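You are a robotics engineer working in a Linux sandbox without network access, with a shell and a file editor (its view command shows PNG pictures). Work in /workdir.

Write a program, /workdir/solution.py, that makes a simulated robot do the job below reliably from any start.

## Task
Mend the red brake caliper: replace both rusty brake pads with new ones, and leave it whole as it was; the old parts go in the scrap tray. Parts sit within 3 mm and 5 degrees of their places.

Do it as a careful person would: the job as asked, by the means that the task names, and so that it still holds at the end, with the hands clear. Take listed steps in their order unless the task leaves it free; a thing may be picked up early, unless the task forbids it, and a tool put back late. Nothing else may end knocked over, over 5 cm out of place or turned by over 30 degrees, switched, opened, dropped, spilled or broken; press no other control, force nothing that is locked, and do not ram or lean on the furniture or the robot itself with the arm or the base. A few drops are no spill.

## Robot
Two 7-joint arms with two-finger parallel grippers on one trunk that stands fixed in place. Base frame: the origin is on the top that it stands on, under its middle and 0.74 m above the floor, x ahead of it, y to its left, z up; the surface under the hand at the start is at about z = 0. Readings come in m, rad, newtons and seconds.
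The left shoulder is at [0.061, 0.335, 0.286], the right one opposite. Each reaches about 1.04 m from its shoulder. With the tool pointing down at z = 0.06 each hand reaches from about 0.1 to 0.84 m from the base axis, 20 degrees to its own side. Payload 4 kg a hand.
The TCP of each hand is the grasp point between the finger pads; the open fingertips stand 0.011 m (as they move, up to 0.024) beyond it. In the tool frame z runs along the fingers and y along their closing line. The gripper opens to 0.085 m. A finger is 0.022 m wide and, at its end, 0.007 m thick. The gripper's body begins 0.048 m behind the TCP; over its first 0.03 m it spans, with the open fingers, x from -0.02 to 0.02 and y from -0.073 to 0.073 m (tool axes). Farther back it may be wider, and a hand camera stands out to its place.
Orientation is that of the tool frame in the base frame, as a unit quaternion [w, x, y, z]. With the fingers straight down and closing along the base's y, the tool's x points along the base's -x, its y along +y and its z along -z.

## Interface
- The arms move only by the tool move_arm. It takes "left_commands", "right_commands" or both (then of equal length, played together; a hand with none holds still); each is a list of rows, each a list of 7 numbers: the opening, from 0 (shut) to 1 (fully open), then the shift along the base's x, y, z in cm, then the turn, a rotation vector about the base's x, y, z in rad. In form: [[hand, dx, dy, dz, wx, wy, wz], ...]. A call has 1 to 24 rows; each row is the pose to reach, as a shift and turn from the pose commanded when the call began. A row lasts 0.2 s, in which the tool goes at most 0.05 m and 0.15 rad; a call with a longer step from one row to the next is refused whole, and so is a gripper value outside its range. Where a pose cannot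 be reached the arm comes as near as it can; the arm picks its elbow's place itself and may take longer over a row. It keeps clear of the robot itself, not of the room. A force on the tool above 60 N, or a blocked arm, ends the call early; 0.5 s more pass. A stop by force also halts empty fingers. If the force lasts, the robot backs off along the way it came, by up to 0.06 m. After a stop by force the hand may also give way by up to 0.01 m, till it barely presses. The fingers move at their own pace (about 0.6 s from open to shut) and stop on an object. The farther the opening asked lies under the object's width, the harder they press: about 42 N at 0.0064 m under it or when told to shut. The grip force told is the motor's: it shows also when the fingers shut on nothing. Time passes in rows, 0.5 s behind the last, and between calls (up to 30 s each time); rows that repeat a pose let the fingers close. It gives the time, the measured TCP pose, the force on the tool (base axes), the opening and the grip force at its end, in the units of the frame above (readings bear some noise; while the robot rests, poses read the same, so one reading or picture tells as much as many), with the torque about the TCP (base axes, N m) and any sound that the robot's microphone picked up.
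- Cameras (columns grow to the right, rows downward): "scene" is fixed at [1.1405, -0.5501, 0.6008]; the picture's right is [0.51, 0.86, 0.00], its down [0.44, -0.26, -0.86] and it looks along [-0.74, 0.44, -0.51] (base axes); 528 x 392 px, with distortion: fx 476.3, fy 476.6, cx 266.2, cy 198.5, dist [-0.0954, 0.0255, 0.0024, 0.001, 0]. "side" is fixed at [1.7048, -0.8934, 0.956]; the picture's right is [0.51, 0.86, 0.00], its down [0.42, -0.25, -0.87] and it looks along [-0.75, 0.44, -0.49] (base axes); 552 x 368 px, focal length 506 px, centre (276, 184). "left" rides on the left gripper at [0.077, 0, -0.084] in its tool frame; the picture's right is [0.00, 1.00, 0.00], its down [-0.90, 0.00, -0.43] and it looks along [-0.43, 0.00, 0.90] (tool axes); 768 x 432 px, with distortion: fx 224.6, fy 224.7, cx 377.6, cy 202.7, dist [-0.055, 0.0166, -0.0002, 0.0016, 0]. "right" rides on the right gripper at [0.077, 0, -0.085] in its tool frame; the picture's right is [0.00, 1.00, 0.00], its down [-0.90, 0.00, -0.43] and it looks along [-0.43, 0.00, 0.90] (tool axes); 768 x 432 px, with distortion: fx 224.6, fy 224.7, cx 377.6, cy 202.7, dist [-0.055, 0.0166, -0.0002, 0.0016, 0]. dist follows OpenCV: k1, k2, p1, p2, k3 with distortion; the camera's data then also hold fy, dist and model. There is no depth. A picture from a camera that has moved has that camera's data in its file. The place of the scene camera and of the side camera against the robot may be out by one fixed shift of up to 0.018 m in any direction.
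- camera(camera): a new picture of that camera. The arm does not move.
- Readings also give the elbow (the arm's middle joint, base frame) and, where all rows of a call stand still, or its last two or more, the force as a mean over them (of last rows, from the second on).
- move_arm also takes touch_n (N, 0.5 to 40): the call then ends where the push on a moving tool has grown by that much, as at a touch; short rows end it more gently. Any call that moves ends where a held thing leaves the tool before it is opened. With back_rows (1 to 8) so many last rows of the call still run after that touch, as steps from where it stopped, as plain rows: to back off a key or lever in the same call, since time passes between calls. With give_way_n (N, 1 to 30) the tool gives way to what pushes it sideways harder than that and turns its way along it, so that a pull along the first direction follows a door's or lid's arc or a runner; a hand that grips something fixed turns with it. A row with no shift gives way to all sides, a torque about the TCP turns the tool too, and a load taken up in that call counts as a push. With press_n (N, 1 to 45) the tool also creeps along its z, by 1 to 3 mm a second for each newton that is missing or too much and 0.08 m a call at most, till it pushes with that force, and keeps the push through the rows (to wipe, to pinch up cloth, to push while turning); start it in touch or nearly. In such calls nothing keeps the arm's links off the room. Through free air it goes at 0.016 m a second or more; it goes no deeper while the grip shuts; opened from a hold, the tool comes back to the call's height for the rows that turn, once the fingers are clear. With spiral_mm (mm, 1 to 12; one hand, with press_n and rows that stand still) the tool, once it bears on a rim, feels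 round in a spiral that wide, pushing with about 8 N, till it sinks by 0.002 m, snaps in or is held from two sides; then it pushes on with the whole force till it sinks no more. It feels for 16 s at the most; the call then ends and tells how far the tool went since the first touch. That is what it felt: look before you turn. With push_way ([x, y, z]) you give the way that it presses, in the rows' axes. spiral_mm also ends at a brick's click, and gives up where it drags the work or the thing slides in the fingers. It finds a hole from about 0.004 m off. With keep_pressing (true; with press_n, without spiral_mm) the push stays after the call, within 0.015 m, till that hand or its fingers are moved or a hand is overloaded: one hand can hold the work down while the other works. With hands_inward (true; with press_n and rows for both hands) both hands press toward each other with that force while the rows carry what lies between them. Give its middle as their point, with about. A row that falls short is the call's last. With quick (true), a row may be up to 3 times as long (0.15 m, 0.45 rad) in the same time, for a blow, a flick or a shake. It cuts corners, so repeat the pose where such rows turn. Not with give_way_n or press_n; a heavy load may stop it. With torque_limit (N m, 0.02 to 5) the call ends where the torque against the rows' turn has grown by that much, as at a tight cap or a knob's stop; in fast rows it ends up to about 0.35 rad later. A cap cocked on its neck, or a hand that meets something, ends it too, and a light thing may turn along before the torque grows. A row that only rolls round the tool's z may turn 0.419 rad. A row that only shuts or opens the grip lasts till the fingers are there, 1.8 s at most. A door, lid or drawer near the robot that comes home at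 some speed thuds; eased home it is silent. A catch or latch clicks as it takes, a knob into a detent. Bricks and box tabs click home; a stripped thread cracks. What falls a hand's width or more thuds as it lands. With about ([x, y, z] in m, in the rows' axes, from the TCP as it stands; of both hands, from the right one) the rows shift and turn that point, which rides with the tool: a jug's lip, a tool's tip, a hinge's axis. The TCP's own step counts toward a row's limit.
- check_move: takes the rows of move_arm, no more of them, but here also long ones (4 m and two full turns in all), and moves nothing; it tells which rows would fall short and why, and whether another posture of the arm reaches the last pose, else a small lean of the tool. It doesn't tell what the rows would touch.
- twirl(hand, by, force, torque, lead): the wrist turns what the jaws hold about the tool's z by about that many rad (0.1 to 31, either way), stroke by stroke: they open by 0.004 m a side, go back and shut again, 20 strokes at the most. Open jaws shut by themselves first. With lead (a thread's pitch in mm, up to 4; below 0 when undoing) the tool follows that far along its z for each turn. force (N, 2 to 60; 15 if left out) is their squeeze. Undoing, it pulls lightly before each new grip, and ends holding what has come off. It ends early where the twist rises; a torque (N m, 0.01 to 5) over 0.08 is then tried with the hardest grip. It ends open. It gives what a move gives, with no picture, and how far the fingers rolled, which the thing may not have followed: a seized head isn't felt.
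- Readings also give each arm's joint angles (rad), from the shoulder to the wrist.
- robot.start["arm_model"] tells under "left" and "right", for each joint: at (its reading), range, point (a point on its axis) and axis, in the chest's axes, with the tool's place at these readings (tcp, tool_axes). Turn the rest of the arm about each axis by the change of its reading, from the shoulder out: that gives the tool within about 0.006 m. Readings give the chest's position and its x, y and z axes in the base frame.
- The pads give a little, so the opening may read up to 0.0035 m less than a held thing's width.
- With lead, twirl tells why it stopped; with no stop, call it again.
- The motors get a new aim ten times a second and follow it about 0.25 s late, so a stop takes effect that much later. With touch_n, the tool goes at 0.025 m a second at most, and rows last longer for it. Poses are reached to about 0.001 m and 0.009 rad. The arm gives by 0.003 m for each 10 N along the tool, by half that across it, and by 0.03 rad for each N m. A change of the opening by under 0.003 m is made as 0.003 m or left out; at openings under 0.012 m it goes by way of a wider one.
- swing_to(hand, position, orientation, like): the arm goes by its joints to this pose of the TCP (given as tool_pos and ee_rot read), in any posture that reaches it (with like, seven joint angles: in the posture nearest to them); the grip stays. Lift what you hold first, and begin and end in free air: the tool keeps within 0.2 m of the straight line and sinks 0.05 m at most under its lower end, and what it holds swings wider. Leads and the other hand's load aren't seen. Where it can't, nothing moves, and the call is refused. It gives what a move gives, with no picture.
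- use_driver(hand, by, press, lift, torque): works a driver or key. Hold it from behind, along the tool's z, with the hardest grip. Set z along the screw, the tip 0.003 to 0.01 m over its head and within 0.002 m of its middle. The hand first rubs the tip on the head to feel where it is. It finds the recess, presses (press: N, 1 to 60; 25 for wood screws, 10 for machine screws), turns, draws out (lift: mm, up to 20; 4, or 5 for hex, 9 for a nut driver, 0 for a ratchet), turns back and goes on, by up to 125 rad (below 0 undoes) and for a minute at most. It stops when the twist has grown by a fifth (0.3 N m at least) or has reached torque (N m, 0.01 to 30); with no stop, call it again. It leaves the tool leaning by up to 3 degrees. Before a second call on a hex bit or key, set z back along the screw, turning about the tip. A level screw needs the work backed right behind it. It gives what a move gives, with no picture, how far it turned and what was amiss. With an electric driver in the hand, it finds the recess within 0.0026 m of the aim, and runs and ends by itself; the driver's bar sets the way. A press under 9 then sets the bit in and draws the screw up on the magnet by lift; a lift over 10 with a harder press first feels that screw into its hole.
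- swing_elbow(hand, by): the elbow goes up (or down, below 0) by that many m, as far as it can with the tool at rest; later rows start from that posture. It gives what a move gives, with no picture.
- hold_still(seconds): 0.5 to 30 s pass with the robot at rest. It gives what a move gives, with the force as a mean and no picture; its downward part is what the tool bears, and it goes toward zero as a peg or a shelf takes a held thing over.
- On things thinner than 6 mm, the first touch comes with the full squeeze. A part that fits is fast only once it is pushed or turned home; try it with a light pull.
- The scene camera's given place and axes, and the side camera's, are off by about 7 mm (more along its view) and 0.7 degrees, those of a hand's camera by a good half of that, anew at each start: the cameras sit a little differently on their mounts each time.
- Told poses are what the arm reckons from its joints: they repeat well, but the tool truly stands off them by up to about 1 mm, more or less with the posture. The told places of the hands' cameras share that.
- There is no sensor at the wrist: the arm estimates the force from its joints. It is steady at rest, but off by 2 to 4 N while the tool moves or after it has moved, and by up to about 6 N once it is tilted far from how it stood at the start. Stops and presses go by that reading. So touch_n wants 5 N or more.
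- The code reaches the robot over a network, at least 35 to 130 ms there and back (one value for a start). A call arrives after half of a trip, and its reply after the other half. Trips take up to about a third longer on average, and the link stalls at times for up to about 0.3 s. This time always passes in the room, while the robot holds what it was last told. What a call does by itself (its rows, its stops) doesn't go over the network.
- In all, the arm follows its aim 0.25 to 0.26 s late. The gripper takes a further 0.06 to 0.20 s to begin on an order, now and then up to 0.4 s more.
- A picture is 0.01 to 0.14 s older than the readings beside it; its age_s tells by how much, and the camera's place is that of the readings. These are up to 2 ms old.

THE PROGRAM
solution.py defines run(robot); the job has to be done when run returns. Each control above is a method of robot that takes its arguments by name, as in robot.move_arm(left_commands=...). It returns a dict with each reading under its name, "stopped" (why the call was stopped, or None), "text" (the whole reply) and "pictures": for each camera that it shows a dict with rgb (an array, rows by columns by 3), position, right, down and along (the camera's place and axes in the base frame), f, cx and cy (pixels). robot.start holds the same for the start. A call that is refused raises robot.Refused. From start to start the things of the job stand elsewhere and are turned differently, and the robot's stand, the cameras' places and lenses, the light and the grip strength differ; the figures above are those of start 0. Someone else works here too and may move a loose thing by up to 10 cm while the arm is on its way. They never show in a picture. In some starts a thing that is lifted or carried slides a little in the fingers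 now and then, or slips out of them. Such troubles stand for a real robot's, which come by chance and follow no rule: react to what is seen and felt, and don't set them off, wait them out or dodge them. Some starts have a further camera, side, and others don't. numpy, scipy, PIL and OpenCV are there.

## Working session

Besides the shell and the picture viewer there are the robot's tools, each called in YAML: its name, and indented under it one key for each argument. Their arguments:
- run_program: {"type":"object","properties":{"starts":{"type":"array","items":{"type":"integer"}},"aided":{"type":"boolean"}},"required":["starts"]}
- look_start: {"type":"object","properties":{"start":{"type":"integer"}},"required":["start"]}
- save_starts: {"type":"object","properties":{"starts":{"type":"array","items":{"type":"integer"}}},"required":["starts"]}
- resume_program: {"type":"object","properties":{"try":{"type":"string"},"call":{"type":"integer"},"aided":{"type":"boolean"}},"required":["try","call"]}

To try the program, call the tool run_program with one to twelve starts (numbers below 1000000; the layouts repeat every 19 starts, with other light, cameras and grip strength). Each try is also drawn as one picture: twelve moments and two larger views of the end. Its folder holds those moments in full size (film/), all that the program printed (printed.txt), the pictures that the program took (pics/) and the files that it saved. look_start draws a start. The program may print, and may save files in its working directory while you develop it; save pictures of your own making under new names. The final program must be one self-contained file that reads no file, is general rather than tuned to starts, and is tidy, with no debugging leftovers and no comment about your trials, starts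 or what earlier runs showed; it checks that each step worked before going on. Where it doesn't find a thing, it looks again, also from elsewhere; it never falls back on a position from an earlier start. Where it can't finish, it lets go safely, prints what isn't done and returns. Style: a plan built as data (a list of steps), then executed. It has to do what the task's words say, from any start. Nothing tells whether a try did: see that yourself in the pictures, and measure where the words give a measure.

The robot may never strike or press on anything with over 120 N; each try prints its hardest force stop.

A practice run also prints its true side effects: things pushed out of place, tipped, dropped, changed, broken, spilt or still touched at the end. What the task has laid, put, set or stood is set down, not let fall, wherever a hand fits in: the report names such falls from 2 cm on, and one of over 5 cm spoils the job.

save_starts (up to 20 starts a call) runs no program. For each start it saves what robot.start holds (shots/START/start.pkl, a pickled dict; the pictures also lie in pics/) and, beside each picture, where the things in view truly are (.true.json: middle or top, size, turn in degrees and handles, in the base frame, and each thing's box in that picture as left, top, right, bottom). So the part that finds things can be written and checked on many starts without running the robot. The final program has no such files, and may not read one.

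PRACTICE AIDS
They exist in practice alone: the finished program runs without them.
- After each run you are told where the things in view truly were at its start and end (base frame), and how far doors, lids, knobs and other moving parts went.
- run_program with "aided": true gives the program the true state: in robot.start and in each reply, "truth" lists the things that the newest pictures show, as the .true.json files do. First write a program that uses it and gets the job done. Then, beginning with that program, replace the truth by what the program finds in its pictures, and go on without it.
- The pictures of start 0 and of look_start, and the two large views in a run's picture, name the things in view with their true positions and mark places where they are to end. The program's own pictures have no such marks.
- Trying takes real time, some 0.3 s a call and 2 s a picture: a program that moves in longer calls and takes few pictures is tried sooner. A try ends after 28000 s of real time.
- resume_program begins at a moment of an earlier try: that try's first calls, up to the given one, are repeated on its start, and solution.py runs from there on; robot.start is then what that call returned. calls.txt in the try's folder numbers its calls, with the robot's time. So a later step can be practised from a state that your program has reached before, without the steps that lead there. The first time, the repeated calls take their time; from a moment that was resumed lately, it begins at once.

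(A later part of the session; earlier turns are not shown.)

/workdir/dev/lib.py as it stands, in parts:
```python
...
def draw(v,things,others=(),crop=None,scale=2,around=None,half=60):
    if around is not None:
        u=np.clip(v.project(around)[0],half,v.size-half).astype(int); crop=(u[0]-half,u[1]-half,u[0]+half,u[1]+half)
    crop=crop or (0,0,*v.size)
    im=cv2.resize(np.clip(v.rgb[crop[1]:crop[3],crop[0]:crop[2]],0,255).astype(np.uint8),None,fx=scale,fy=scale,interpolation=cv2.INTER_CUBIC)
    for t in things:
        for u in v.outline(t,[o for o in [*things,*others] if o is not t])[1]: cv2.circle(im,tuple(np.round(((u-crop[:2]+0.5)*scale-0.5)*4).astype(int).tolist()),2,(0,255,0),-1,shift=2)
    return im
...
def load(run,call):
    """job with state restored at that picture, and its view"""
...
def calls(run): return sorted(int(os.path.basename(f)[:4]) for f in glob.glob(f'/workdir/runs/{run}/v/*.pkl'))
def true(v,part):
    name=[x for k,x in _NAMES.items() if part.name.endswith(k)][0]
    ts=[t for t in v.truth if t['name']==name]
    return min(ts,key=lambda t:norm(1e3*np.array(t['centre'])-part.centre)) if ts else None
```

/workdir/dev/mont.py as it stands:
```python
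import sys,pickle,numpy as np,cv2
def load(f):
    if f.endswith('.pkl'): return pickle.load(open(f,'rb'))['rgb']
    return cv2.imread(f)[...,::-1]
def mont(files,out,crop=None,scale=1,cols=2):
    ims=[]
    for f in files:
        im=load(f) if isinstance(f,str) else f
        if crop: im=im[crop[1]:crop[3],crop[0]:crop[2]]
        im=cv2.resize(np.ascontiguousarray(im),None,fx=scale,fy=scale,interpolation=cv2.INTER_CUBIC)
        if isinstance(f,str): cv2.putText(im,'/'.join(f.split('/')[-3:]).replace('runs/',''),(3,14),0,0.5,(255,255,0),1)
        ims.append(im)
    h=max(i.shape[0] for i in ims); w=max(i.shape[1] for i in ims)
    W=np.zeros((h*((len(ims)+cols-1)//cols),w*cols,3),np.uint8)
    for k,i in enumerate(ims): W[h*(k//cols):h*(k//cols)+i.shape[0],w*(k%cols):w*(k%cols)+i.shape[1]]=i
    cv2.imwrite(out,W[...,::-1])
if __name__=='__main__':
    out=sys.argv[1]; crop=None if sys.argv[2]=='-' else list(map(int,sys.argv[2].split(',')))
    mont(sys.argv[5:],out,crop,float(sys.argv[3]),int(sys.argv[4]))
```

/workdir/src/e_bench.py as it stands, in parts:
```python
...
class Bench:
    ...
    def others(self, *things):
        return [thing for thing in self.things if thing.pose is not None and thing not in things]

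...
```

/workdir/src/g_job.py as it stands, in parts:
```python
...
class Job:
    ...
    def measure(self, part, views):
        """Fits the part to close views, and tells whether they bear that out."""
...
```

```bash
cd /workdir && cat src/g_job.py
```

```text
# ------------------------------------------------------------------------------------------ job

LENS_PLAY = 4, 4, 8, 0.008, 0.008, 0.008
TRIMS = (0, 0), (0, 0), (-1.2, 0), (0, 1.6), (0, -1.6), (1.2, 0), (-1.2, 3), (-1.2, -3)


class Job:
    """What is known of the bench, and the steps of the repair."""

    def __init__(self, robot):
        self.robot, self.bench, self.worker = robot, Bench(), None
        self.hands = [Hand(robot, side) for side in ("left", "right")]
        self.caliper, self.rack = Thing("caliper", caliper_shape()), Thing("rack", rack_shape())
        self.tray = Thing("scrap tray", tray_shape())
        self.body = Thing("robot", body_shape([hand.shoulder for hand in self.hands]), np.eye(4))
        self.parts = {part.name: part for part in (
            Clip("clip"), Spring("spring"), Pin("first pin"), Pin("second pin"), Pad("first old pad", "rust", 8),
            Pad("second old pad", "rust", 8), Pad("first new pad", "blue", 15), Pad("second new pad", "blue", 15))}
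        self.bench.things = [self.body, self.caliper, self.rack, self.tray, *self.parts.values()]

    # Finding the furniture

    def survey(self):
        """Finds the caliper, the rack and the tray, and learns how the hand camera sits on its mount."""
        for hand in self.hands:
            hand.move(raised(hand.aim, max(0, 420 - hand.aim[2, 3])))
        views = next(filter(None, map(self.overview, self.sightings())), None)
        if not views:
            raise GiveUp("the caliper was not found")
        self.bench.learn(views)
        self.find_stand(self.tray, views)
        loaded = Thing("rack", rack_shape() + [solid.moved(slot) for slot in RACK_SLOTS for solid in pad_shape("blue", 15)])
        self.find_stand(loaded, views)
        self.rack.pose = loaded.pose
        slots = sorted((self.rack.pose @ slot for slot in RACK_SLOTS), key=lambda slot: norm(slot[:3, 3] - self.worker.hand.shoulder))
        self.parts["first new pad"].pose, self.parts["second new pad"].pose = slots
        self.bench.learn(views)
        close = self.worker.look(apply(self.caliper.pose, (0, 0, 70)), 165, 4, self.caliper)
        clip, merits = self.parts["clip"], []
        for _ in range(2):
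            self.caliper.pose = self.caliper.pose @ turn("z", 180)
            self.fill_seats()
            merits.append(search(clip, close, self.bench.others(clip), [clip.seat], np.eye(3), FLAT)[1])
        self.caliper.pose = self.caliper.pose @ turn("z", 180 * (merits[0] > merits[1]))
        self.fill_seats()
        if self.calibrate(views + close, (6, 4, 3, 2, 2)) < 0.45:
            raise GiveUp("the caliper does not look as expected")
        self.fill_seats()
        self.bench.learn(views + close)

    def sightings(self):
        """Places where the caliper may stand, from one camera after the other."""
        for name in ("scene", *self.robot.start["pictures"]):
            view = View(self.robot.camera(camera=name)["pictures"][name])
            view.tones -= view.wood()
            for pose in self.bench.patches(self.caliper, np.nan_to_num(self.bench.paint(view, "red", 60), nan=1), 2):
                if min(norm(pose[:2, 3] - hand.shoulder[:2]) for hand in self.hands) < 700:
                    yield pose

    def overview(self, guess):
        """Looks at a place from high up with the nearer arm; gives the views if the caliper is there."""
        hand, idle = sorted(self.hands, key=lambda hand: norm(guess[:2, 3] - hand.shoulder[:2]))
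        self.worker = Worker(hand, self.bench, self.body)
        idle.swing(shift(400, idle.shoulder[1], 420) @ turn("z", 180) @ DOWN)
        hand.swing(shift(400, hand.shoulder[1], 380) @ turn("z", 180) @ DOWN)
        views = self.worker.look(guess[:3, 3] + (0, 0, 40), 430, 3)
        guesses = [shift(x, y) @ guess @ turn("z", yaw) for x, y in itertools.product(range(-60, 61, 20), repeat=2)
                   for yaw in range(0, 180, 15)]
        if views:
            search(self.caliper, views, [], guesses, np.eye(3), 8 * FLAT)
            starts = [self.caliper.pose @ turn("z", yaw) for yaw in (0, 90)]
            self.caliper.pose = max(starts, key=lambda start: refine(
                Thing("trial", self.caliper.solids, start), list(map(copy, views)), [], start, 8 * FLAT, LENS_PLAY, (8, 6, 4, 3))[0])
            if self.calibrate(views, (8, 6, 4, 3)) > 0.5:
                return views
        self.caliper.pose = None

    def calibrate(self, views, reaches):
        fit, move = refine(self.caliper, views, self.bench.others(self.caliper), self.caliper.pose, 8 * FLAT, LENS_PLAY, reaches)
        self.worker.lens = self.worker.lens @ move
        return fit

    def fill_seats(self):
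        seats = {"clip": shift(-41, 0, 106), "spring": shift(z=84), "first pin": shift(2, -PIN_Y, PIN_Z),
                 "second pin": shift(2, PIN_Y, PIN_Z)}
        for name, yaw in (("first", 180), ("second", 0)):
            seats[name + " old pad"] = seats[name + " new pad"] = turn("z", yaw) @ shift(-26, 0, 40)
        for name, part in self.parts.items():
            part.seat = self.caliper.pose @ seats[name]
            part.pose = part.pose if "new" in name else part.seat

    def find_stand(self, thing, views):
        """Finds the rack or the tray as a gap in the bench's wood; looks from other places if need be."""
        for offset in (-300, 0), (300, 0), (0, -200), (0, 200), None:
            thing.pose, others, results = None, self.bench.others(thing), []
            for patch in self.bench.patches(thing, ~(self.bench.wood | self.bench.footprints(others))):
                spins = [patch @ turn("z", yaw) for yaw in range(0, 360, 30)]
                match = search(thing, views, others, spins, np.eye(3), 8 * FLAT)[1]
                results.append((match * best_fit(thing, views, others, [thing.pose], 5 * FLAT), thing.pose))
            merit, pose = max(results, key=lambda result: result[0])
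            thing.pose = pose if merit > 0.3 else None
            if merit > 0.3:
                return
            if offset:
                views = views + self.worker.look(apply(self.caliper.pose, (*offset, 0)), 420, 1)
                self.bench.learn(views)
        raise GiveUp(f"the {thing.name} was not found")

    def track_tray(self, views):
        """Follows the tray if it has been moved, and tells whether it has stayed in its place."""
        tray, others, before = self.tray, self.bench.others(self.tray, *self.in_tray()), self.tray.pose
        contents = self.in_tray()
        for attempt in range(3):
            if best_fit(tray, views, others + contents, [tray.pose], 4 * FLAT) > 0.4:
                break
            views = self.worker.look(tray.centre, 300 + 60 * attempt, 2, tray)
            guesses = [shift(x, y) @ before @ turn("z", yaw) for x, y in itertools.product(range(-140, 141, 20), repeat=2)
                       for yaw in range(0, 180, 15)]
            search(tray, views, others, guesses, np.eye(3), 8 * FLAT, self.bench.is_free)
        else:
            raise GiveUp("the scrap tray was lost from sight")
        stayed = norm(apply(before, tray.corners) - apply(tray.pose, tray.corners), axis=1).max() < 8
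        for part in () if stayed else contents:
            part.pose = tray.pose @ inv(before) @ part.pose
        return stayed

    def in_tray(self):
        return [part for part in self.parts.values() if part is not self.worker.held and self.is_scrapped(part)]

    # Finding the parts

    def find(self, part):
        """Looks where the part should be, then around there, then all over the bench."""
        under = part.centre * (1, 1, 0)
        places = [(under, 300), (under, 420), *((thing.centre, 400) for thing in (self.caliper, self.rack, self.tray))]
        for place in None, *places:
            if place and not self.spot(part, self.worker.look(*place, 2, part)):
                continue
            if self.measure(part, self.worker.look(part.centre, 170, 2, part)):
                return
        raise GiveUp(f"the {part.name} was not found")

    def spot(self, part, views):
        """Takes the part to be whatever the views show in its colours that nothing else accounts for."""
        others, before = self.bench.others(part), part.pose
        hints = [hint for view in views
                 for hint in Evidence(view, part, others, part.centre[None], 2000, self.bench.is_free).hints(30)]
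        if hints:
            guesses = [shift(*hint) @ turn("z", yaw) @ lie for hint in hints for yaw in range(0, 360, 20) for lie in part.rests]
            if search(part, views, others, guesses, np.eye(3), FREE * (8, 8, 4, 10, 10, 10), self.bench.is_free)[0] > 0.08:
                return True
        part.pose = before
        return False

    def measure(self, part, views):
        """Fits the part to close views, and tells whether they bear that out."""
        others, fittings, believed, is_free = self.bench.others(part), part.fittings(), part.pose, self.bench.is_free
        if isinstance(part, Pin) and fittings:
            gain = search(part, views, others, fittings, part.seat[:3, :3], ALONG + SLACK, is_free)[0]
            if best_fit(part, views, others, [part.pose], ALONG + SLACK, part.seat[:3, :3], (3, 2, 2)) + 2 * gain > 0.85:
                part.pose = part.seat @ shift((inv(part.seat) @ part.pose)[0, 3])
                return True
        search(part, views, others, [believed], np.eye(3), 4 * FREE, is_free)
        merit, pose = self.judge(part, views, [part.pose, believed, *fittings[:1]])
        if merit < 1.3 and not part.is_seated() and self.spot(part, views):
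            merit, pose = max((merit, pose), self.judge(part, views, [part.pose]), key=lambda result: result[0])
        part.pose = pose if merit > 0.75 else believed
        return merit > 0.75

    def judge(self, part, views, starts):
        """Fits the part freely, then to its seat or onto what it lies on if it is near; gives a merit and the pose."""
        others, is_free = self.bench.others(part), self.bench.is_free
        fit = best_fit(part, views, others, starts, 2 * FREE)
        free, (level, tilt) = part.pose, part.levelled()
        drops = raised(level, np.arange(-6, 12, 0.25))
        rooms = self.bench.clearance(apply(drops, part.hull), others, hilly=False).min(1)
        if part.is_seated():
            part.pose = part.seat
        elif tilt < 9 and rooms[0] < -0.3 < rooms[-1]:
            search(part, views, others, [drops[np.argmax(rooms > -0.1)]], np.eye(3), 2 * FLAT, is_free)
            resting = best_fit(part, views, others, [part.pose], 2 * FLAT, reaches=(3, 2, 2)) + 0.15
            fit, part.pose = (resting, part.pose) if resting > fit else (fit, free)
        return fit + 2 * search(part, views, others, [part.pose], np.eye(3), 0 * FREE, is_free)[0], part.pose

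    def is_out(self, part):
        """Whether the part lies low, beside the caliper."""
        points = apply(inv(self.caliper.pose) @ part.pose, part.hull)
        return points[:, 2].min() < 8 and np.abs(points[:, :2]).max(1).min() > 70

    def is_scrapped(self, part):
        points = apply(inv(self.tray.pose) @ part.pose, part.hull)
        return np.all(np.abs(points[:, :2]) < (87, 67)) and points[:, 2].min() < 15

    def is_seated(self, part):
        return part.is_seated()

    # Moving the parts

    def take(self, part, grip):
        """Picks the part up; if it lies loose, after a last look at it from just above."""
        worker, planned = self.worker, part.pose
        if worker.held:
            return
        if not part.is_seated():
            worker.hand.opening = Hand.WIDE
            worker.go(hover(part.pose @ grip.pose))
            views, others = [worker.picture()], self.bench.others(part)
            search(part, views, others, [planned], np.eye(3), 6 * FLAT, self.bench.is_free)
            if best_fit(part, views, others, [planned, part.pose], 3 * FLAT) < 0.35 or not part.is_at(planned, 6, 8):
                raise Mishap(f"the {part.name} is not where it was")
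            part.pose = planned
        worker.grasp(part, grip)
        worker.lift()

    def put_aside(self, part):
        """Sets the part on a free bit of the bench, if possible so that it can be fitted from there."""
        worker = self.worker
        useful = [worker.pair(part, [grip], *part.targets()) for grip in part.grips if grip.exact]
        useful = [choice.grip._replace(cost=choice.cost) for choice in useful if choice]

        def is_handy(goal):
            jogs = [shift(*goal[:3, 3] + (x, y, 0)) @ turn("z", x * y / 9) @ frame(goal[:3, :3]) for x in (-6, 6) for y in (-6, 6)]
            return all(any(worker.reachable(part, jog, useful)) for jog in jogs)

        for rest, handy in [(part.rests[0], True)] * bool(useful) + [(rest, False) for rest in part.rests[::-1]]:
            goals, costs = self.bench.spots(part, rest, self.caliper.centre)
            costs = costs + 3 * (not worker.held) * (norm(goals[:, :2, 3] - part.pose[:2, 3], axis=1) < 25)
            if handy and len(goals):
                costs = costs + np.min([grip.cost + worker.hand.strain(goals @ grip.pose) for grip in useful], 0)
            choice = worker.choose(part, part.grips, goals[:, None], costs, True, is_handy if handy else None)
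            if choice:
                self.take(part, choice.grip)
                worker.go(hover(choice.goal @ worker.grip.pose))
                worker.check_hold()
                return worker.set_down(choice.goal)
        raise Mishap(f"there is no way to move the {part.name}")

    def scrap(self, pad):
        """Leans the pad into a clear part of the tray and lets it slide off the fingers."""
        worker, goals, costs = self.worker, [], []
        if not worker.held:
            self.track_tray(worker.look(self.tray.centre, 230, 1, self.tray))
        for x, y, yaw, side in itertools.product(range(-40, 41, 10), (-12, 0, 12), range(0, 360, 30), SIDES):
            flat = shift(x, y, 4) @ turn("z", yaw) @ pad.rests[1 + (side < 0)]
            margin = (np.array([81, 61]) - np.abs(apply(flat, pad.corners)[:, :2])).min()
            crowding = sum(max(0, 80 - norm(apply(self.tray.pose, (x, y, 5)) - other.centre)) for other in self.in_tray())
            for lean in (0, 45, 55) if margin > 4 else ():
                goals.append([self.tray.pose @ raised(flat, 2) @ turn("y", -side * lean)])
                costs.append(max(0, 12 - margin) / 5 + crowding / 10 + (40 - abs(x)) / 20 + (lean > 45))
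        choice = worker.choose(pad, pad.grips, goals, costs, True)
        if not choice:
            return self.put_aside(pad)
        self.take(pad, choice.grip)
        worker.go(hover(choice.goal @ worker.grip.pose))
        if self.track_tray([worker.check_hold()]):
            worker.set_down(choice.goal)

    def fetch(self, part):
        """Takes the part so that it can be fitted and gives the goal; else sets it down for a new grip."""
        worker = self.worker
        choice = (not worker.held or worker.grip.exact) and worker.choose(part, [grip for grip in part.grips if grip.exact], *part.targets())
        if not choice:
            return self.put_aside(part)
        self.take(part, choice.grip)
        return choice.goal

    def fit(self, part):
        """Lowers a pad, the spring or the clip into its seat, shifting it a little when it catches."""
        worker, hand, entry = self.worker, self.worker.hand, part.ENTRY
        goal = self.fetch(part)
        if goal is None:
            return

        def tool(offset):
            return shift(*part.seat[:3, :3] @ (np.array(offset) + (*trim, 0))) @ goal @ worker.grip.pose

        def height():
            return (hand.pose @ inv(worker.grip.pose))[2, 3] - goal[2, 3]

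        for trim in TRIMS:
            worker.go(tool(entry.way[0])) if trim is TRIMS[0] else worker.feel(tool(entry.way[0]), force=20)
            worker.check_hold()
            hand.settle(tool(entry.way[0]))
            if not worker.feel(*map(tool, entry.way[1:])):
                continue
            hand.settle(tool(entry.way[-1]))
            hand.heard = ""
            worker.feel(tool((*entry.way[-1][:2], -5)), force=8, pace=3)
            if entry.force and height() < entry.entered and "snap" not in hand.heard:
                worker.feel(tool((*entry.way[-1][:2], -14)), force=entry.force, pace=2)
            if entry.sound in hand.heard and (entry.sound or height() < min(entry.entered, 4)):
                worker.expect(hand.move(raised(hand.pose, 0.5)))
                return worker.release()
        worker.grip = worker.grip._replace(exact=False)
        raise Mishap(f"the {part.name} does not go in")

    def work(self, pin, station, width, end, lead, swing):
        """Grips a pin that is in its hole, and twists it along till it stands out by so much."""
        worker, out = self.worker, pin.stand_out()
        choice = worker.choose(pin, pin.grips_at(station, width), [pin.stroke(out, end, swing)])
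        worker.expect(choice, f"the {pin.name} is out of reach")
        worker.grasp(pin, choice.grip)
        worker.twist(pin.seat, end - out, lead, swing)

    def draw(self, pin):
        """Twists the pin out, first by its head, then with the fingers behind the head."""
        worker, out = self.worker, pin.stand_out()
        if out is not None and out < 26:
            self.work(pin, 51 - min(out, 4), 11, 32, 7, 17)
            return worker.release()
        if out is not None:
            self.work(pin, 25.5, 6, 98, 12, 11)
            if pin.stand_out() is not None:
                return worker.release()
            pin.unroll(-worker.hand.pose[:3, 2])
            worker.grip = worker.grip._replace(pose=inv(pin.pose) @ worker.hand.pose, rise=7, exact=False)
            worker.lift()
        self.put_aside(pin)

    def insert(self, pin):
        """Starts the pin in its hole; one that is in it is pushed on, or twisted if pushing did not do."""
        worker, out = self.worker, pin.stand_out()
        if out is None:
            return self.start(pin)
        if out > pin.pushed_from - 3:
            pin.pushed_from = np.inf
            self.work(pin, 51 - min(out, 4), 11, max(out - 30, 0) - 1, 7, 17)
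            return worker.release()
        pin.pushed_from = out
        knuckles = [grip._replace(pose=grip.pose @ shift(y=2), opening=0) for grip in pin.grips_at(68, 0, depth=18)]
        choice = worker.choose(pin, knuckles, [pin.stroke(out, -7, 0)])
        worker.expect(choice, f"the {pin.name} is out of reach")
        worker.hand.opening = 0
        worker.go(hover(pin.pose @ choice.grip.pose))
        worker.approach(pin.pose @ choice.grip.pose)
        worker.shove(pin.seat, out + 5)
        pin.pose = pin.seat
        worker.expect(worker.hand.move(hover(worker.hand.aim), pace=10))

    def start(self, pin):
        """Feels the tip into the hole, and twists the pin in till the hole bears it."""
        worker, hand = self.worker, self.worker.hand
        goal = self.fetch(pin)
        if goal is None:
            return
        worker.go(raised(goal, 10) @ worker.grip.pose)
        for y, z in (0, 0), (0, 0), (0, 1.5), (0, -1.5), (1.5, 0), (-1.5, 0), (0, 3), (0, -3):
            before = shift(*pin.seat[:3, :3] @ (0, y, z)) @ goal
            worker.feel(before @ worker.grip.pose, force=25)
            worker.check_hold()
            hand.settle(before @ worker.grip.pose)
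            worker.feel(before @ shift(-20) @ worker.grip.pose, force=7, pace=2)
            if (inv(pin.seat) @ pin.pose)[0, 3] < 86.7:
                worker.twist(pin.pose, 50 - (inv(pin.seat) @ pin.pose)[0, 3], 7, 14)
                worker.check_hold()
                if (inv(pin.seat) @ pin.pose)[0, 3] < 72:
                    pin.pushed_from = np.inf
                    return worker.release()
                break
        worker.feel(goal @ worker.grip.pose, force=40)
        worker.grip = worker.grip._replace(exact=False)
        raise Mishap(f"the {pin.name} does not go in")

    # Running the plan

    def perform(self, step):
        """Looks and acts in turn till the part is seen to be where the step wants it."""
        part, worker, trouble = self.parts[step.part], self.worker, "it did not stay in place"
        for _ in range(14):
            try:
                worker.unwind()
                if not worker.held:
                    self.find(part)
                    if step.is_done(self, part):
                        return
                step.act(self, part)
            except Mishap as mishap:
                trouble = mishap
                self.recover()
        raise GiveUp(trouble)

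    def recover(self):
        """Gets the hand clear after a mishap. It keeps a load that it still has, unless that is stuck."""
        worker, hand = self.worker, self.worker.hand
        part, up = worker.held, raised(hand.aim, np.clip(180 - hand.aim[2, 3], 0, 70))
        stuck = isinstance(part, Pin) and part.stand_out() is not None
        if part and (stuck or not worker.is_holding() or not hand.move(up, pace=8, touch_n=25)):
            hand.jaws(worker.grip.opening)
            worker.held = None
        hand.move(up, pace=8, touch_n=15)

    def withdraw(self):
        """Sets down whatever is still held, and takes the hand away."""
        worker = self.worker
        try:
            if worker.held:
                self.put_aside(worker.held)
            worker.hand.opening = Hand.WIDE
            worker.go(worker.home())
        except Mishap:
            self.recover()


Step = namedtuple("Step", "words part act is_done")

PLAN = [
    Step("pull the clip off", "clip", Job.put_aside, Job.is_out),
    Step("draw the first pin", "first pin", Job.draw, Job.is_out),
    Step("draw the second pin", "second pin", Job.draw, Job.is_out),
    Step("lift the spring off", "spring", Job.put_aside, Job.is_out),
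    Step("scrap the first old pad", "first old pad", Job.scrap, Job.is_scrapped),
    Step("scrap the second old pad", "second old pad", Job.scrap, Job.is_scrapped),
    Step("fit the first new pad", "first new pad", Job.fit, Job.is_seated),
    Step("fit the second new pad", "second new pad", Job.fit, Job.is_seated),
    Step("put the spring back", "spring", Job.fit, Job.is_seated),
    Step("push the first pin home", "first pin", Job.insert, Job.is_seated),
    Step("push the second pin home", "second pin", Job.insert, Job.is_seated),
    Step("snap the clip on", "clip", Job.fit, Job.is_seated),
]


def run(robot):
    job, remaining = Job(robot), list(PLAN)
    try:
        job.survey()
        while remaining:
            job.perform(remaining[0])
            remaining.pop(0)
        print("Both pads are replaced and the caliper is whole again.")
    except (GiveUp, Mishap, robot.Refused) as reason:
        print(f"Stopped, because {reason}. Not done: {'; '.join(step.words for step in remaining)}.")
    if job.worker:
        job.withdraw()
```

```bash
cd /workdir && for f in dev/hooks.py dev/lib.py dev/mock.py dev/e22.py dev/sum.py dev/build.sh dev/lg.sh dev/ed.py; do echo "=== $f"; cat $f; done; ls runs | tail -12
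```

```text
=== dev/hooks.py


# ---- dev hooks
import pickle, time, traceback, os
import warnings; warnings.filterwarnings("ignore", message="Gimbal")
np.set_printoptions(precision=1, suppress=True, linewidth=200)
_LOG = open("log.txt", "w"); _S = dict(calls=0, t=0, truth=[], pics=0, job=None, depth=0)
def log(*a):
    print(f"{_S['calls']:4d} {_S['t']:6.1f} " + "  " * _S['depth'] + " ".join(f"{x:.2f}" if isinstance(x, (float, np.floating)) else str(x) for x in a), file=_LOG, flush=True)
class Spy:
    def __init__(s, robot, start): s.r, s.start, s.Refused = robot, start, robot.Refused
    def __getattr__(s, name):
        if name.startswith('__'): raise AttributeError(name)
        def call(**k):
            try: r = getattr(s.r, name)(**k)
            except s.Refused as e: log("REFUSED", name, str(e)[:200]); raise
            _S['calls'] += 1; _S['t'] = r.get('time_s', _S['t'])
            if name == 'camera':
                t = r.get('truth') or []; _S['truth'] = t['things'] if isinstance(t, dict) else t; _S['pics'] += 1
            side = 'left' if 'left_commands' in k or k.get('hand') == 'left' else 'right'
            extra = [l[:150] for l in r['text'].split('\n') if 'heard' in l or 'out of reach' in l or 'refus' in l]
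            stop = r['stopped'] or ''
            if (stop or extra) and name != 'camera':
                log("  !", name, 1000 * np.array(r[side + '_tool_pos']), np.array(r[side + '_force']), f"touch {k.get('touch_n')}" if 'asked' in stop else stop[:110], *extra)
            return r
        return call
_NAMES = {'clip': 'pin clip', 'spring': 'cross spring', 'pin': 'pad pin', 'old pad': 'rusty brake pad', 'new pad': 'new brake pad', 'scrap tray': 'scrap tray'}
def terr(p):
    name = [v for k, v in _NAMES.items() if p.name.endswith(k)]
    ts = [t for t in _S['truth'] if name and t['name'] == name[0]]
    if not ts or p.pose is None: return ''
    t = min(ts, key=lambda t: norm(1e3 * np.array(t['centre']) - p.centre))
    return f"err {p.centre - 1e3 * np.array(t['centre'])} true yaw {t['yaw']} tilt {t['tilt']}"
def show(p):
    if p.pose is None: return 'None'
    s = f"{p.centre} ypr {Rotation.from_matrix(p.pose[:3, :3]).as_euler('ZYX', True)}"
    if getattr(p, 'seat', None) is not None and norm(p.seat[:3, 3] - p.pose[:3, 3]) < 110: s += f" seat {(inv(p.seat) @ p.pose)[:3, 3]}"
    return s + ' ' + terr(p)
def trace(cls, name, after=None, before=None):
    f = getattr(cls, name)
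    def g(self, *a, **k):
        if before: before(self, *a)
        _S['depth'] += bool(before); t0 = time.process_time()
        try: r = f(self, *a, **k)
        except (Mishap, GiveUp) as e:
            if not getattr(e, 'logged', 0): log("MISHAP in", name, e); e.logged = 1
            raise
        finally: _S['depth'] -= bool(before)
        if after: after(self, r, *a)
        if time.process_time() - t0 > 8 and not before: log("slow", name, time.process_time() - t0)
        return r
    setattr(cls, name, g)
def state(job):
    w = job.worker
    return dict(poses={t.name: (t.pose, getattr(t, 'seat', None)) for t in job.bench.things}, lens=w.lens, wood=w.wood, side=w.hand.side, aim=w.hand.aim,
                opening=w.hand.opening, held=w.held and w.held.name, grip=w.grip and tuple(w.grip), calls=_S['calls'], pose=w.hand.pose, width=w.hand.width, angles=w.hand.angles,
                maps=[np.packbits(job.bench.wood), np.packbits(job.bench.free)])
def restore(job, d):
    for t in job.bench.things: t.pose, t.seat = d['poses'][t.name]
    b = job.bench; b.wood, b.free = (np.unpackbits(m).reshape(b.free.shape) > 0 for m in d['maps']); b.learn([])
    hand = [h for h in job.hands if h.side == d['side']][0]; w = job.worker = Worker(hand, b, job.body)
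    w.lens, w.wood, hand.aim, hand.opening, w.held, w.grip = d['lens'], d['wood'], d['aim'], d['opening'], job.parts.get(d['held']), d['grip'] and Grip(*d['grip'])
    hand.pose, hand.width, hand.angles = d['pose'], d['width'], d['angles']
def _picture(self):
    p = self.robot.camera(camera=self.side)["pictures"][self.side]
    if _S['job'] and _S['job'].worker:
        os.makedirs('v', exist_ok=True)
        pickle.dump(dict(p, state=state(_S['job']), truth=_S['truth']), open(f"v/{_S['calls']:04d}.pkl", 'wb'))
    return p
Hand.picture = _picture
_best_fit, _search = best_fit, search
def best_fit(thing, *a, **k):
    r = _best_fit(thing, *a, **k); log("  fit", thing.name, r, show(thing)); return r
def search(thing, *a, **k):
    r = _search(thing, *a, **k); log("  search", thing.name, *r, show(thing)); return r
def _step(job, step):
    log("=====", step.words, 'cpu', time.process_time(), 'pics', _S['pics']); pickle.dump(state(job), open(f"step{[s.words for s in PLAN].index(step.words)}.pkl", 'wb'))
def _choice(w, r, part, *a):
    if not r: return log("choose: none")
    tool = r[1] @ r[0].pose
    log("choose grip", r[0].pose[:3, 3], r[0].pose[:3, 2] * 10, 'w', r[0].width, 'cost', r[0].cost, 'goal', r[1][:3, 3], 'tool z', tool[:3, 2] * 10, 'q', w.hand.posture(tool))
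trace(Job, 'perform', before=_step)
trace(Job, 'calibrate', lambda j, r, *a: log("calibrate", r, show(j.caliper), gap(np.eye(4), j.worker.lens) * [1, 1, 1, 57, 57, 57]))
trace(Job, 'measure', lambda j, r, p, v: log("measure", p.name, r, show(p)))
trace(Job, 'recover', before=lambda j: log("recover"))
trace(Job, 'find', before=lambda j, p: log("find", p.name))
trace(Worker, 'choose', _choice)
trace(Worker, 'check_hold', lambda w, r: log("hold", w.held.name, show(w.held), 'grip', w.grip.pose[:3, 3], 'w', w.hand.width))
trace(Worker, 'grasp', lambda w, r, p, g: log("grasped", p.name, w.hand.pose[:3, 3], 'w', w.hand.width, 'q', w.hand.angles))
trace(Worker, 'release', before=lambda w: log("release", w.held.name, show(w.held).split(' err')[0], w.hand.force))
trace(Worker, 'twist', lambda w, r, ax, d, *a: log("twist", d, '->', r, w.hand.force))
trace(Worker, 'shove', lambda w, r, ax, d: log("shove", d, (inv(ax) @ w.hand.pose)[:3, 3], w.hand.force))
trace(Worker, 'go'); trace(Worker, 'viewpoints'); trace(Job, 'spot')
_init, _survey, _run = Job.__init__, Job.survey, run
def _new_init(self, robot): _init(self, robot); _S['job'] = self
Job.__init__ = _new_init
def run(robot):
    global PLAN
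    start = robot.start
    if 'arm_model' not in start:
        d = pickle.load(open(f"/workdir/{RESUME[0]}/step{RESUME[1]}.pkl", 'rb')); start = pickle.load(open(f"/workdir/{RESUME[0]}/start.pkl", 'rb'))
        _S['calls'] = d['calls']; Job.survey = lambda job: restore(job, d); done = PLAN[:RESUME[1]]
        _perform = Job.perform; Job.perform = lambda job, step: None if step in done and not _S.get('on') else (_S.update(on=1), _perform(job, step))
    pickle.dump({k: v for k, v in start.items()}, open('start.pkl', 'wb'))
    if UNTIL is not None: PLAN = PLAN[:UNTIL]
    try: _run(Spy(robot, start))
    except Exception: log(traceback.format_exc()); print(traceback.format_exc()[-900:])
    log("end cpu", time.process_time(), 'pics', _S['pics'])
=== dev/lib.py
import pickle,glob,json,time,sys,os
for _f in sorted(glob.glob('/workdir/src/*.py')): exec(compile(open(_f).read(),_f,'exec'))
np.set_printoptions(precision=2,suppress=True,linewidth=170)
exec(open('/workdir/dev/mont.py').read().split('if __name__')[0])
class H_: pass
def V(f,lens=None,wood=None):
    p=pickle.load(open(f,'rb')); h=H_(); h.pose=frame(p['tR'],1e3*np.array(p['tp'])); h.width=p['width']*1e3
    v=View(p,h); v.truth=p['truth']['things'] if isinstance(p['truth'],dict) else p['truth']; v.tool=h.pose; v.name=f
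    if lens is not None: v.pose=v.pose@lens
    v.white=v.wood() if wood is None else wood; v.tones=v.tones-v.white
    return v
def true_caliper(s):
    s%=19
    return shift(530,135)@turn('z',180) if s in (6,8,9,12,16,18) else shift(165,-70)@turn('z',-90) if s in (1,15) else shift(470,-135)
def seated(C,new=False):
    P=lambda:pad_shape('blue',15) if new else pad_shape('rust',8)
    return [Thing('pad',P(),C@shift(-26,0,40)),Thing('pad',P(),C@shift(26,0,40)@turn('z',180)),Thing('spring',spring_shape(),C@shift(z=84)),
      Thing('pin',pin_shape(),C@shift(2,-27.5,96)),Thing('pin',pin_shape(),C@shift(2,27.5,96)),Thing('clip',clip_shape(),C@shift(-41,0,106))]
def draw(v,things,others=(),crop=None,scale=2,around=None,half=60):
    if around is not None:
        u=np.clip(v.project(around)[0],half,v.size-half).astype(int); crop=(u[0]-half,u[1]-half,u[0]+half,u[1]+half)
    crop=crop or (0,0,*v.size)
    im=cv2.resize(np.clip(v.rgb[crop[1]:crop[3],crop[0]:crop[2]],0,255).astype(np.uint8),None,fx=scale,fy=scale,interpolation=cv2.INTER_CUBIC)
    for t in things:
        for u in v.outline(t,[o for o in [*things,*others] if o is not t])[1]: cv2.circle(im,tuple(np.round(((u-crop[:2]+0.5)*scale-0.5)*4).astype(int).tolist()),2,(0,255,0),-1,shift=2)
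    return im
def err(A,B): return gap(B,A)*[1,1,1,57.3,57.3,57.3]

class FakeRobot:
    Refused=Exception
    def __init__(s,start): s.start=start
_NAMES = {'clip': 'pin clip', 'spring': 'cross spring', 'pin': 'pad pin', 'old pad': 'rusty brake pad', 'new pad': 'new brake pad', 'scrap tray': 'scrap tray'}
_jobs={}
def load(run,call):
    """job with state restored at that picture, and its view"""
    p=pickle.load(open(f'/workdir/runs/{run}/v/{call:04d}.pkl','rb')); d=p['state']
    if run not in _jobs:
        if len(_jobs)>2: _jobs.clear()
        _jobs[run]=Job(FakeRobot(pickle.load(open(f'/workdir/runs/{run}/start.pkl','rb'))))
    job=_jobs[run]
    for t in job.bench.things: t.pose,t.seat=d['poses'][t.name]
    b=job.bench; b.wood,b.free=(np.unpackbits(m).reshape(b.free.shape)>0 for m in d['maps']); b.learn([])
    hand=[h for h in job.hands if h.side==d['side']][0]; w=job.worker=Worker(hand,b,job.body)
    w.lens,w.wood,hand.aim,hand.opening,w.held,w.grip=d['lens'],d['wood'],d['aim'],d['opening'],job.parts.get(d['held']),d['grip'] and Grip(*d['grip'])
    hand.pose,hand.width,hand.angles=d['pose'],d['width'],d['angles']; hand.text=''
    hand.picture=lambda:p
    v=w.picture(); v.truth=p['truth']; v.call=call
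    return job,v
def calls(run): return sorted(int(os.path.basename(f)[:4]) for f in glob.glob(f'/workdir/runs/{run}/v/*.pkl'))
def true(v,part):
    name=[x for k,x in _NAMES.items() if part.name.endswith(k)][0]
    ts=[t for t in v.truth if t['name']==name]
    return min(ts,key=lambda t:norm(1e3*np.array(t['centre'])-part.centre)) if ts else None
=== dev/mock.py
exec(open('/workdir/dev/lib.py').read())
np.set_printoptions(precision=1,suppress=True,linewidth=190)
L=pickle.load(open('/workdir/dev/lenses.pkl','rb'))
def mock(s,verbose=True):
    st=pickle.load(open(f'/workdir/shots/{s}/start.pkl','rb'))
    class R: start=st; Refused=ValueError
    job=Job(R); C=true_caliper(s); job.caliper.pose=C; job.rack.pose=C@shift(-240,-20)
    vs=[V(f,L[s]) for f in sorted(glob.glob(f'/workdir/runs/019_start{s}/[oc]?.pkl'))]
    tt=[t for v in vs for t in v.truth if t['name']=='scrap tray'][0]; job.tray.pose=shift(*1e3*np.array(tt['centre'][:2]))@turn('z',tt['yaw'])
    hand=min(job.hands,key=lambda h:norm(C[:2,3]-h.shoulder[:2])); w=job.worker=Worker(hand,job.bench,job.body)
    job.parts['first new pad'].pose,job.parts['second new pad'].pose=sorted((job.rack.pose@x for x in RACK_SLOTS),key=lambda x:norm(x[:3,3]-hand.shoulder))
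    job.fill_seats(); job.bench.learn(vs); S=dict(rows=0,bad=0,w=0,worst=99)
    def play(poses,**k):
        P=np.array(poses); a=hand.posture(P); room=np.minimum(a-hand.limits[:,0],hand.limits[:,1]-a); room[:,3]=np.minimum(room[:,3],a[:,3]-0.1)
        if room.min()<0: print('      UNREACHABLE',P[room.min(1).argmin()][:3,3],a[room.min(1).argmin()])
        m=job.bench.clearance(apply(P,hand_points(round(hand.width))),[job.body]).min()
        if m<-12: print('      mast/hill',m,P[-1][:3,3])
        S['rows']+=len(poses); hand.aim=hand.pose=poses[-1]; hand.angles=a[-1]; hand.width=max(hand.opening,S['w']); hand.heard='snap'; return True
    hand.play=play; hand.swing=lambda g:play([g]); hand.opening=85; play([shift(400,hand.shoulder[1],380)@turn('z',180)@DOWN])
    g0=w.grasp
    def grasp(part,grip): S['w']=grip.width; g0(part,grip)
    w.grasp=grasp; w.picture=lambda:None; w.check_hold=lambda:w.expect(); job.track_tray=lambda v:True
    r0=w.release
    def release(): w.expect(); r0(); S['w']=0
    w.release=release
    def set_down(goal):
        p=w.held; hand.move(goal@w.grip.pose); w.release(); p.pose=p.levelled()[0] if 'old' not in p.name else goal@turn('y',np.degrees(np.arcsin(goal[2,2]))*-np.sign(goal[2,0]))
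        p.pose=raised(p.pose,-apply(p.pose,p.corners)[:,2].min()+3*('old' in p.name))
    w.set_down=set_down
    f0=w.feel
    def feel(*g,**k):
        r=f0(*g,**k); p=w.held
        if p is not None and p.seat is not None and p.is_at(p.seat,16,5) and p.pose[2,3]<p.seat[2,3]-1: hand.move(raised(hand.aim,p.seat[2,3]-p.pose[2,3])); w.expect()
        return r
    w.feel=feel
    def shove(ax,d): hand.move(ax@shift(-d)@inv(ax)@hand.aim)
    w.shove=shove
    def find(p):
        n=len(w.look(p.centre,170,2,p))
        if n<2: print('      views',n)
        if isinstance(p,Pin): p.unroll()
        if p.is_seated(): p.pose=p.seat
    job.find=find
    def take(part,grip):
        if not w.held: w.grasp(part,grip); w.lift()
    job.take=take; c0=w.choose
    def choose(part,*a,**k):
        t=time.time(); r=c0(part,*a,**k)
        if not r: print('   none')
        elif verbose:
            A=(w.held.pose if w.held else part.pose)@r[0].pose; B=r[1]@r[0].pose
            print('   grip',r[0].pose[:3,3],'w',r[0].width,'c %.1f'%r[0].cost,'z',A[:3,2],'goal',r[1][:3,3],'z',B[:3,2],'strain %.1f'%hand.strain(B),'%.1fs'%(time.time()-t))
        return r
    w.choose=choose; t0=time.time()
    for step in PLAN:
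        if verbose: print(step.words)
        try: job.perform(step)
        except GiveUp as e: print('GIVE UP',step.words,e); break
    print('start',s,'rows',S['rows'],'cpu %.0f'%(time.time()-t0)); return job
if __name__=='__main__':
    for s in sys.argv[2:]: job=mock(int(s),sys.argv[1]=='v')
=== dev/e22.py
# replays every measure of the given runs; arg 1: prior noise in mm (0 = as it was)
exec(open('/workdir/dev/lib.py').read())
import re
np.set_printoptions(precision=1)
noise=float(sys.argv[1]); rng=np.random.default_rng(0); M=[]
_j=Job.judge
def judge(s,*a): r=_j(s,*a); M.append(round(float(r[0]),2)); return r
Job.judge=judge
for run in sys.argv[2:]:
    C=calls(run); out={}; seen={}
    for l in open(f'/workdir/runs/{run}/log.txt'):
        m=re.match(r'\s*(\d+)\s+\S+\s+measure (.*?) (True|False)',l)
        if not m or int(m.group(1)) not in C: continue
        c,name=int(m.group(1)),m.group(2); k=C.index(c)
        vs=[load(run,x)[1] for x in C[k-1:k+1]]; job=load(run,c)[0]; p=job.parts[name]; t=true(vs[1],p)
        if not t: continue
        key=(name,tuple(np.round(np.array(t['centre'])*100))); seen[key]=seen.get(key,0)+1
        if seen[key]>2: continue
        T=1e3*np.array(t['centre']); e0=norm(p.centre-T)
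        if noise:
            if T[2]>30: continue
            p.pose=shift(*p.centre+rng.normal(size=3)*noise)@frame(Rotation.random(random_state=rng.integers(1e6)).as_matrix())@shift(*-p.middle)
        M.clear(); t0=time.time(); ok=job.measure(p,vs); e=p.centre-T
        out.setdefault(name.split(' ',1)[-1],[]).append(max(M) if M else 9)
        if not ok or norm(e)>2.2: print(run,c,name,ok,M,'prior',round(e0,1),'err',e,'true',T,t['tilt'],f'{time.time()-t0:.1f}s')
    print(run,{k:sorted(x for x in v if x<9)[:3] for k,v in out.items()})
=== dev/sum.py
import sys,re,glob,os
import numpy as np
CAP=int(os.environ.get('CAP',4))
def vec(s): return np.array([float(x) for x in s.split()])
for d in [d for a in sys.argv[1:] for d in sorted(glob.glob(f'/workdir/runs/{a}*'),key=lambda d:(d.split('_start')[0],int(d.split('_start')[1])))]:
    L=open(d+'/log.txt').read().split('\n'); print('##',os.path.basename(d)); steps=[]; cur='survey'; grasps=0; n={}
    for l in L:
        if '=====' in l: steps.append(grasps); grasps=0; cur=l.split('===== ')[1].split(' cpu')[0]
        grasps+='grasped' in l
        m=re.search(r'err \[([^\]]*)\]',l); e=np.linalg.norm(vec(m.group(1))) if m else 0
        short=re.sub(r'\s+',' ',re.sub(r'ypr \[[^\]]*\]','',l))[:170]
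        if any(k in l for k in ('MISHAP','REFUSED','Traceback','Error','slow','left the tool','thud','end cpu','force above','blocked')) or ('measure' in l and (e>2.5 or 'False' in l)) or (' hold ' in l and e>3):
            n[cur]=n.get(cur,0)+1
            if n[cur]<=CAP or 'end cpu' in l: print('  ',cur[-14:],'|',short)
    print('   grasps',steps[1:]+[grasps])
=== dev/build.sh
#!/bin/bash
# usage: build.sh final | build.sh dev [UNTIL] [try step]
cd /workdir; cat src/*.py > solution.py
if [ "$1" != final ]; then cat dev/hooks.py >> solution.py; echo "UNTIL = ${2:-None}; RESUME = ('$3', ${4:-0})" >> solution.py; fi
[ -n "$3" ] && python3 -c "import pickle;print('call',pickle.load(open('$3/step$4.pkl','rb'))['calls'])"
python3 -m py_compile solution.py
=== dev/lg.sh
#!/bin/bash
# lg.sh run from to [exclude-regex]
awk -v a=$2 -v b=$3 '$1>=a && $1<=b' /workdir/runs/$1/log.txt | grep -Ev "${4:-search|  find }" | sed -E 's/ +/ /g; s/\[ /[/g; s/ \]/]/g; s/^ ?([0-9]+) [0-9.]+/\1/; s/move_arm //; s/(first|second) //' | cut -c1-${W:-175}
=== dev/ed.py
def sub(path, old, new, count=1):
    path='/workdir/src/'+path; s=open(path).read()
    assert old in s, (path, old[:60])
    open(path,'w').write(s.replace(old,new) if count==0 else s.replace(old,new,count))
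def between(path,a,b,new):
    path='/workdir/src/'+path; s=open(path).read(); i=s.index(a); j=s.index(b,i)
    open(path,'w').write(s[:i]+new+s[j:])
019_start6
019_start7
019_start8
019_start9
020_start0
021_start0
022_start0
023_start0
024_start1
024_start11
024_start3
024_start6
```

```bash
cd /workdir && sed -i "s/for t in job.bench.things: t.pose,t.seat=d\['poses'\]\[t.name\]/for t in job.bench.things: t.pose,t.seat=d['poses'].get(t.name,(t.pose,None))/" dev/lib.py && sed -i "s/for t in job.bench.things: t.pose, t.seat = d\['poses'\]\[t.name\]/for t in job.bench.things: t.pose, t.seat = d['poses'].get(t.name, (t.pose, None))/" dev/hooks.py && sed -i "s/trace(Worker, 'check_hold'/trace(Worker, 'check_pin'/" dev/hooks.py && sed -i "s/hand.pose,hand.width,hand.angles=d\['pose'\],d\['width'\],d\['angles'\]; hand.text=''/hand.pose,hand.width,hand.angles=d['pose'],d['width'],d['angles']; hand.text=''/" dev/lib.py && (time python3 dev/e22.py 0 023_start0 024_start1 024_start3 > /tmp/a.txt 2>&1 & python3 dev/e22.py 0 024_start6 024_start11 > /tmp/b.txt 2>&1; wait); cat /tmp/a.txt /tmp/b.txt
```

```text
023_start0 751 clip False [0.69] prior 5.1 err [ 1.6  0.5 -4.8] true [ 429. -135.  106.] 0 4.1s
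023_start0 {'clip': [0.69, 1.83, 1.97], 'pin': [1.53, 1.56, 1.59], 'spring': [1.59, 2.19], 'old pad': [1.68, 1.89], 'new pad': [1.1, 1.27, 1.54]}
024_start1 28 clip False [0.71] prior 0.2 err [ 0.2 -0.  -0. ] true [165. -29. 106.] 0 3.8s
024_start1 {'clip': [0.71, 1.72], 'pin': [2.17]}
024_start3 283 first old pad True [0.66, 1.33] prior 28.2 err [-460.4  -48.7   59. ] true [ 718. -118.    8.] 90 3.7s
024_start3 293 first old pad True [-0.87, 1.48] prior 192.3 err [294.7  18.6 -66.8] true [ 449. -135.   72.] 0 6.0s
024_start3 333 second old pad False [0.31] prior 31.7 err [ 5.   6.4 30.7] true [ 646. -145.   11.] 95 2.9s
024_start3 {'clip': [0.86, 1.91], 'pin': [1.66, 2.06], 'spring': [1.56, 2.18], 'old pad': [0.31, 0.98, 1.13], 'new pad': [1.08, 1.49, 1.55]}
024_start6 349 first old pad False [0.45] prior 33.1 err [ 4.8 -6.6 32.1] true [217. 255.   8.] 90 3.4s
024_start6 382 second old pad True [1.72] prior 26.0 err [-1. -0.  2.] true [292. 245.   8.] 90 2.9s
024_start6 {'clip': [0.79, 1.52], 'pin': [1.75, 1.89, 2.13], 'spring': [1.54, 1.58, 2.08], 'old pad': [0.45, 0.94, 1.08], 'new pad': [0.91, 1.44, 1.5]}
024_start11 357 first new pad True [0.39, 1.83] prior 72.6 err [ 0.5 -0.5 -2.6] true [ 227. -172.   39.] 62 4.7s
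024_start11 {'clip': [0.95, 1.42], 'pin': [1.65, 1.8], 'spring': [1.5, 2.16], 'old pad': [1.11, 1.24, 1.41], 'new pad': [1.55, 1.58, 1.71]}
real	2m47.114s
user	2m59.936s
sys	0m0.927s
```

```bash
cd /workdir && cat > dev/e23.py <<'EOF'
# one measure in detail: run call name
exec(open('/workdir/dev/lib.py').read())
np.set_printoptions(precision=1)
_b,_s=best_fit,search
def best_fit(t,*a,**k): r=_b(t,*a,**k); print('   fit %.2f'%r,t.centre); return r
def search(t,*a,**k): r=_s(t,*a,**k); print('   search %.2f %.2f'%r,t.centre); return r
ims=[]
for a in sys.argv[1:]:
    run,c,name=a.split(':'); c=int(c); C=calls(run); k=C.index(c)
    vs=[load(run,x)[1] for x in C[k-1:k+1]]; job=load(run,c)[0]; p=job.parts[name]; t=true(vs[1],p); T=1e3*np.array(t['centre'])
    print(a,'prior',p.centre,'true',T,t['tilt']); print(job.measure(p,vs),p.centre)
    ims+=[draw(v,[p],job.bench.others(p),around=T,half=90,scale=2) for v in vs]
W=4; ims+=[ims[0]*0]*(-len(ims)%W)
from PIL import Image
Image.fromarray(np.vstack([np.hstack(ims[i:i+W]) for i in range(0,len(ims),W)])).save('/tmp/m.png')
EOF
python3 dev/e23.py "023_start0:751:clip" "024_start1:28:clip" "024_start3:283:first old pad" "024_start3:333:second old pad" "024_start6:349:first old pad"
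```

```text
023_start0:751:clip prior [ 430.6 -134.5  101.2] true [ 429. -135.  106.] 0
   search 0.05 0.46 [ 428.8 -135.1  108.5]
   fit 0.69 [ 428.7 -135.2  105.5]
   search 0.00 0.42 [ 429.4 -135.1  106. ]
False [ 430.6 -134.5  101.2]
024_start1:28:clip prior [165.2 -29.  106. ] true [165. -29. 106.] 0
   search 0.03 0.44 [165.3 -28.9 107.1]
   fit 0.68 [165.9 -28.7 105.5]
   search 0.01 0.42 [165.2 -29.  106. ]
False [165.2 -29.  106. ]
024_start3:283:first old pad prior [ 719.4 -119.    36.2] true [ 718. -118.    8.] 90
   search 0.15 0.72 [ 720.6 -115.7   13.4]
   fit 0.33 [ 719.5 -116.5   10.4]
   search 0.16 0.73 [ 719.5 -116.5   10.4]
   search 0.35 0.77 [ 257.5 -167.1   67. ]
   fit 0.79 [ 257.6 -166.7   67. ]
   search 0.27 0.63 [ 257.6 -166.7   67. ]
True [ 257.6 -166.7   67. ]
024_start3:333:second old pad prior [ 651.  -138.6   41.7] true [ 646. -145.   11.] 95
   search 0.06 0.70 [ 647.5 -145.5   16.9]
   fit 0.25 [ 649.2 -146.3   15.7]
   search 0.03 0.67 [ 649.2 -146.3   15.7]
   search -0.08 0.54 [ 658.5 -117.7   24.9]
False [ 651.  -138.6   41.7]
024_start6:349:first old pad prior [221.8 248.4  40.1] true [217. 255.   8.] 90
   search 0.04 0.68 [216.9 253.2   6. ]
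   fit 0.44 [216.3 252.1   7.2]
   search 0.00 0.65 [216.3 252.1   7.2]
   search -0.15 0.46 [217.3 260.5  19.6]
False [221.8 248.4  40.1]
```

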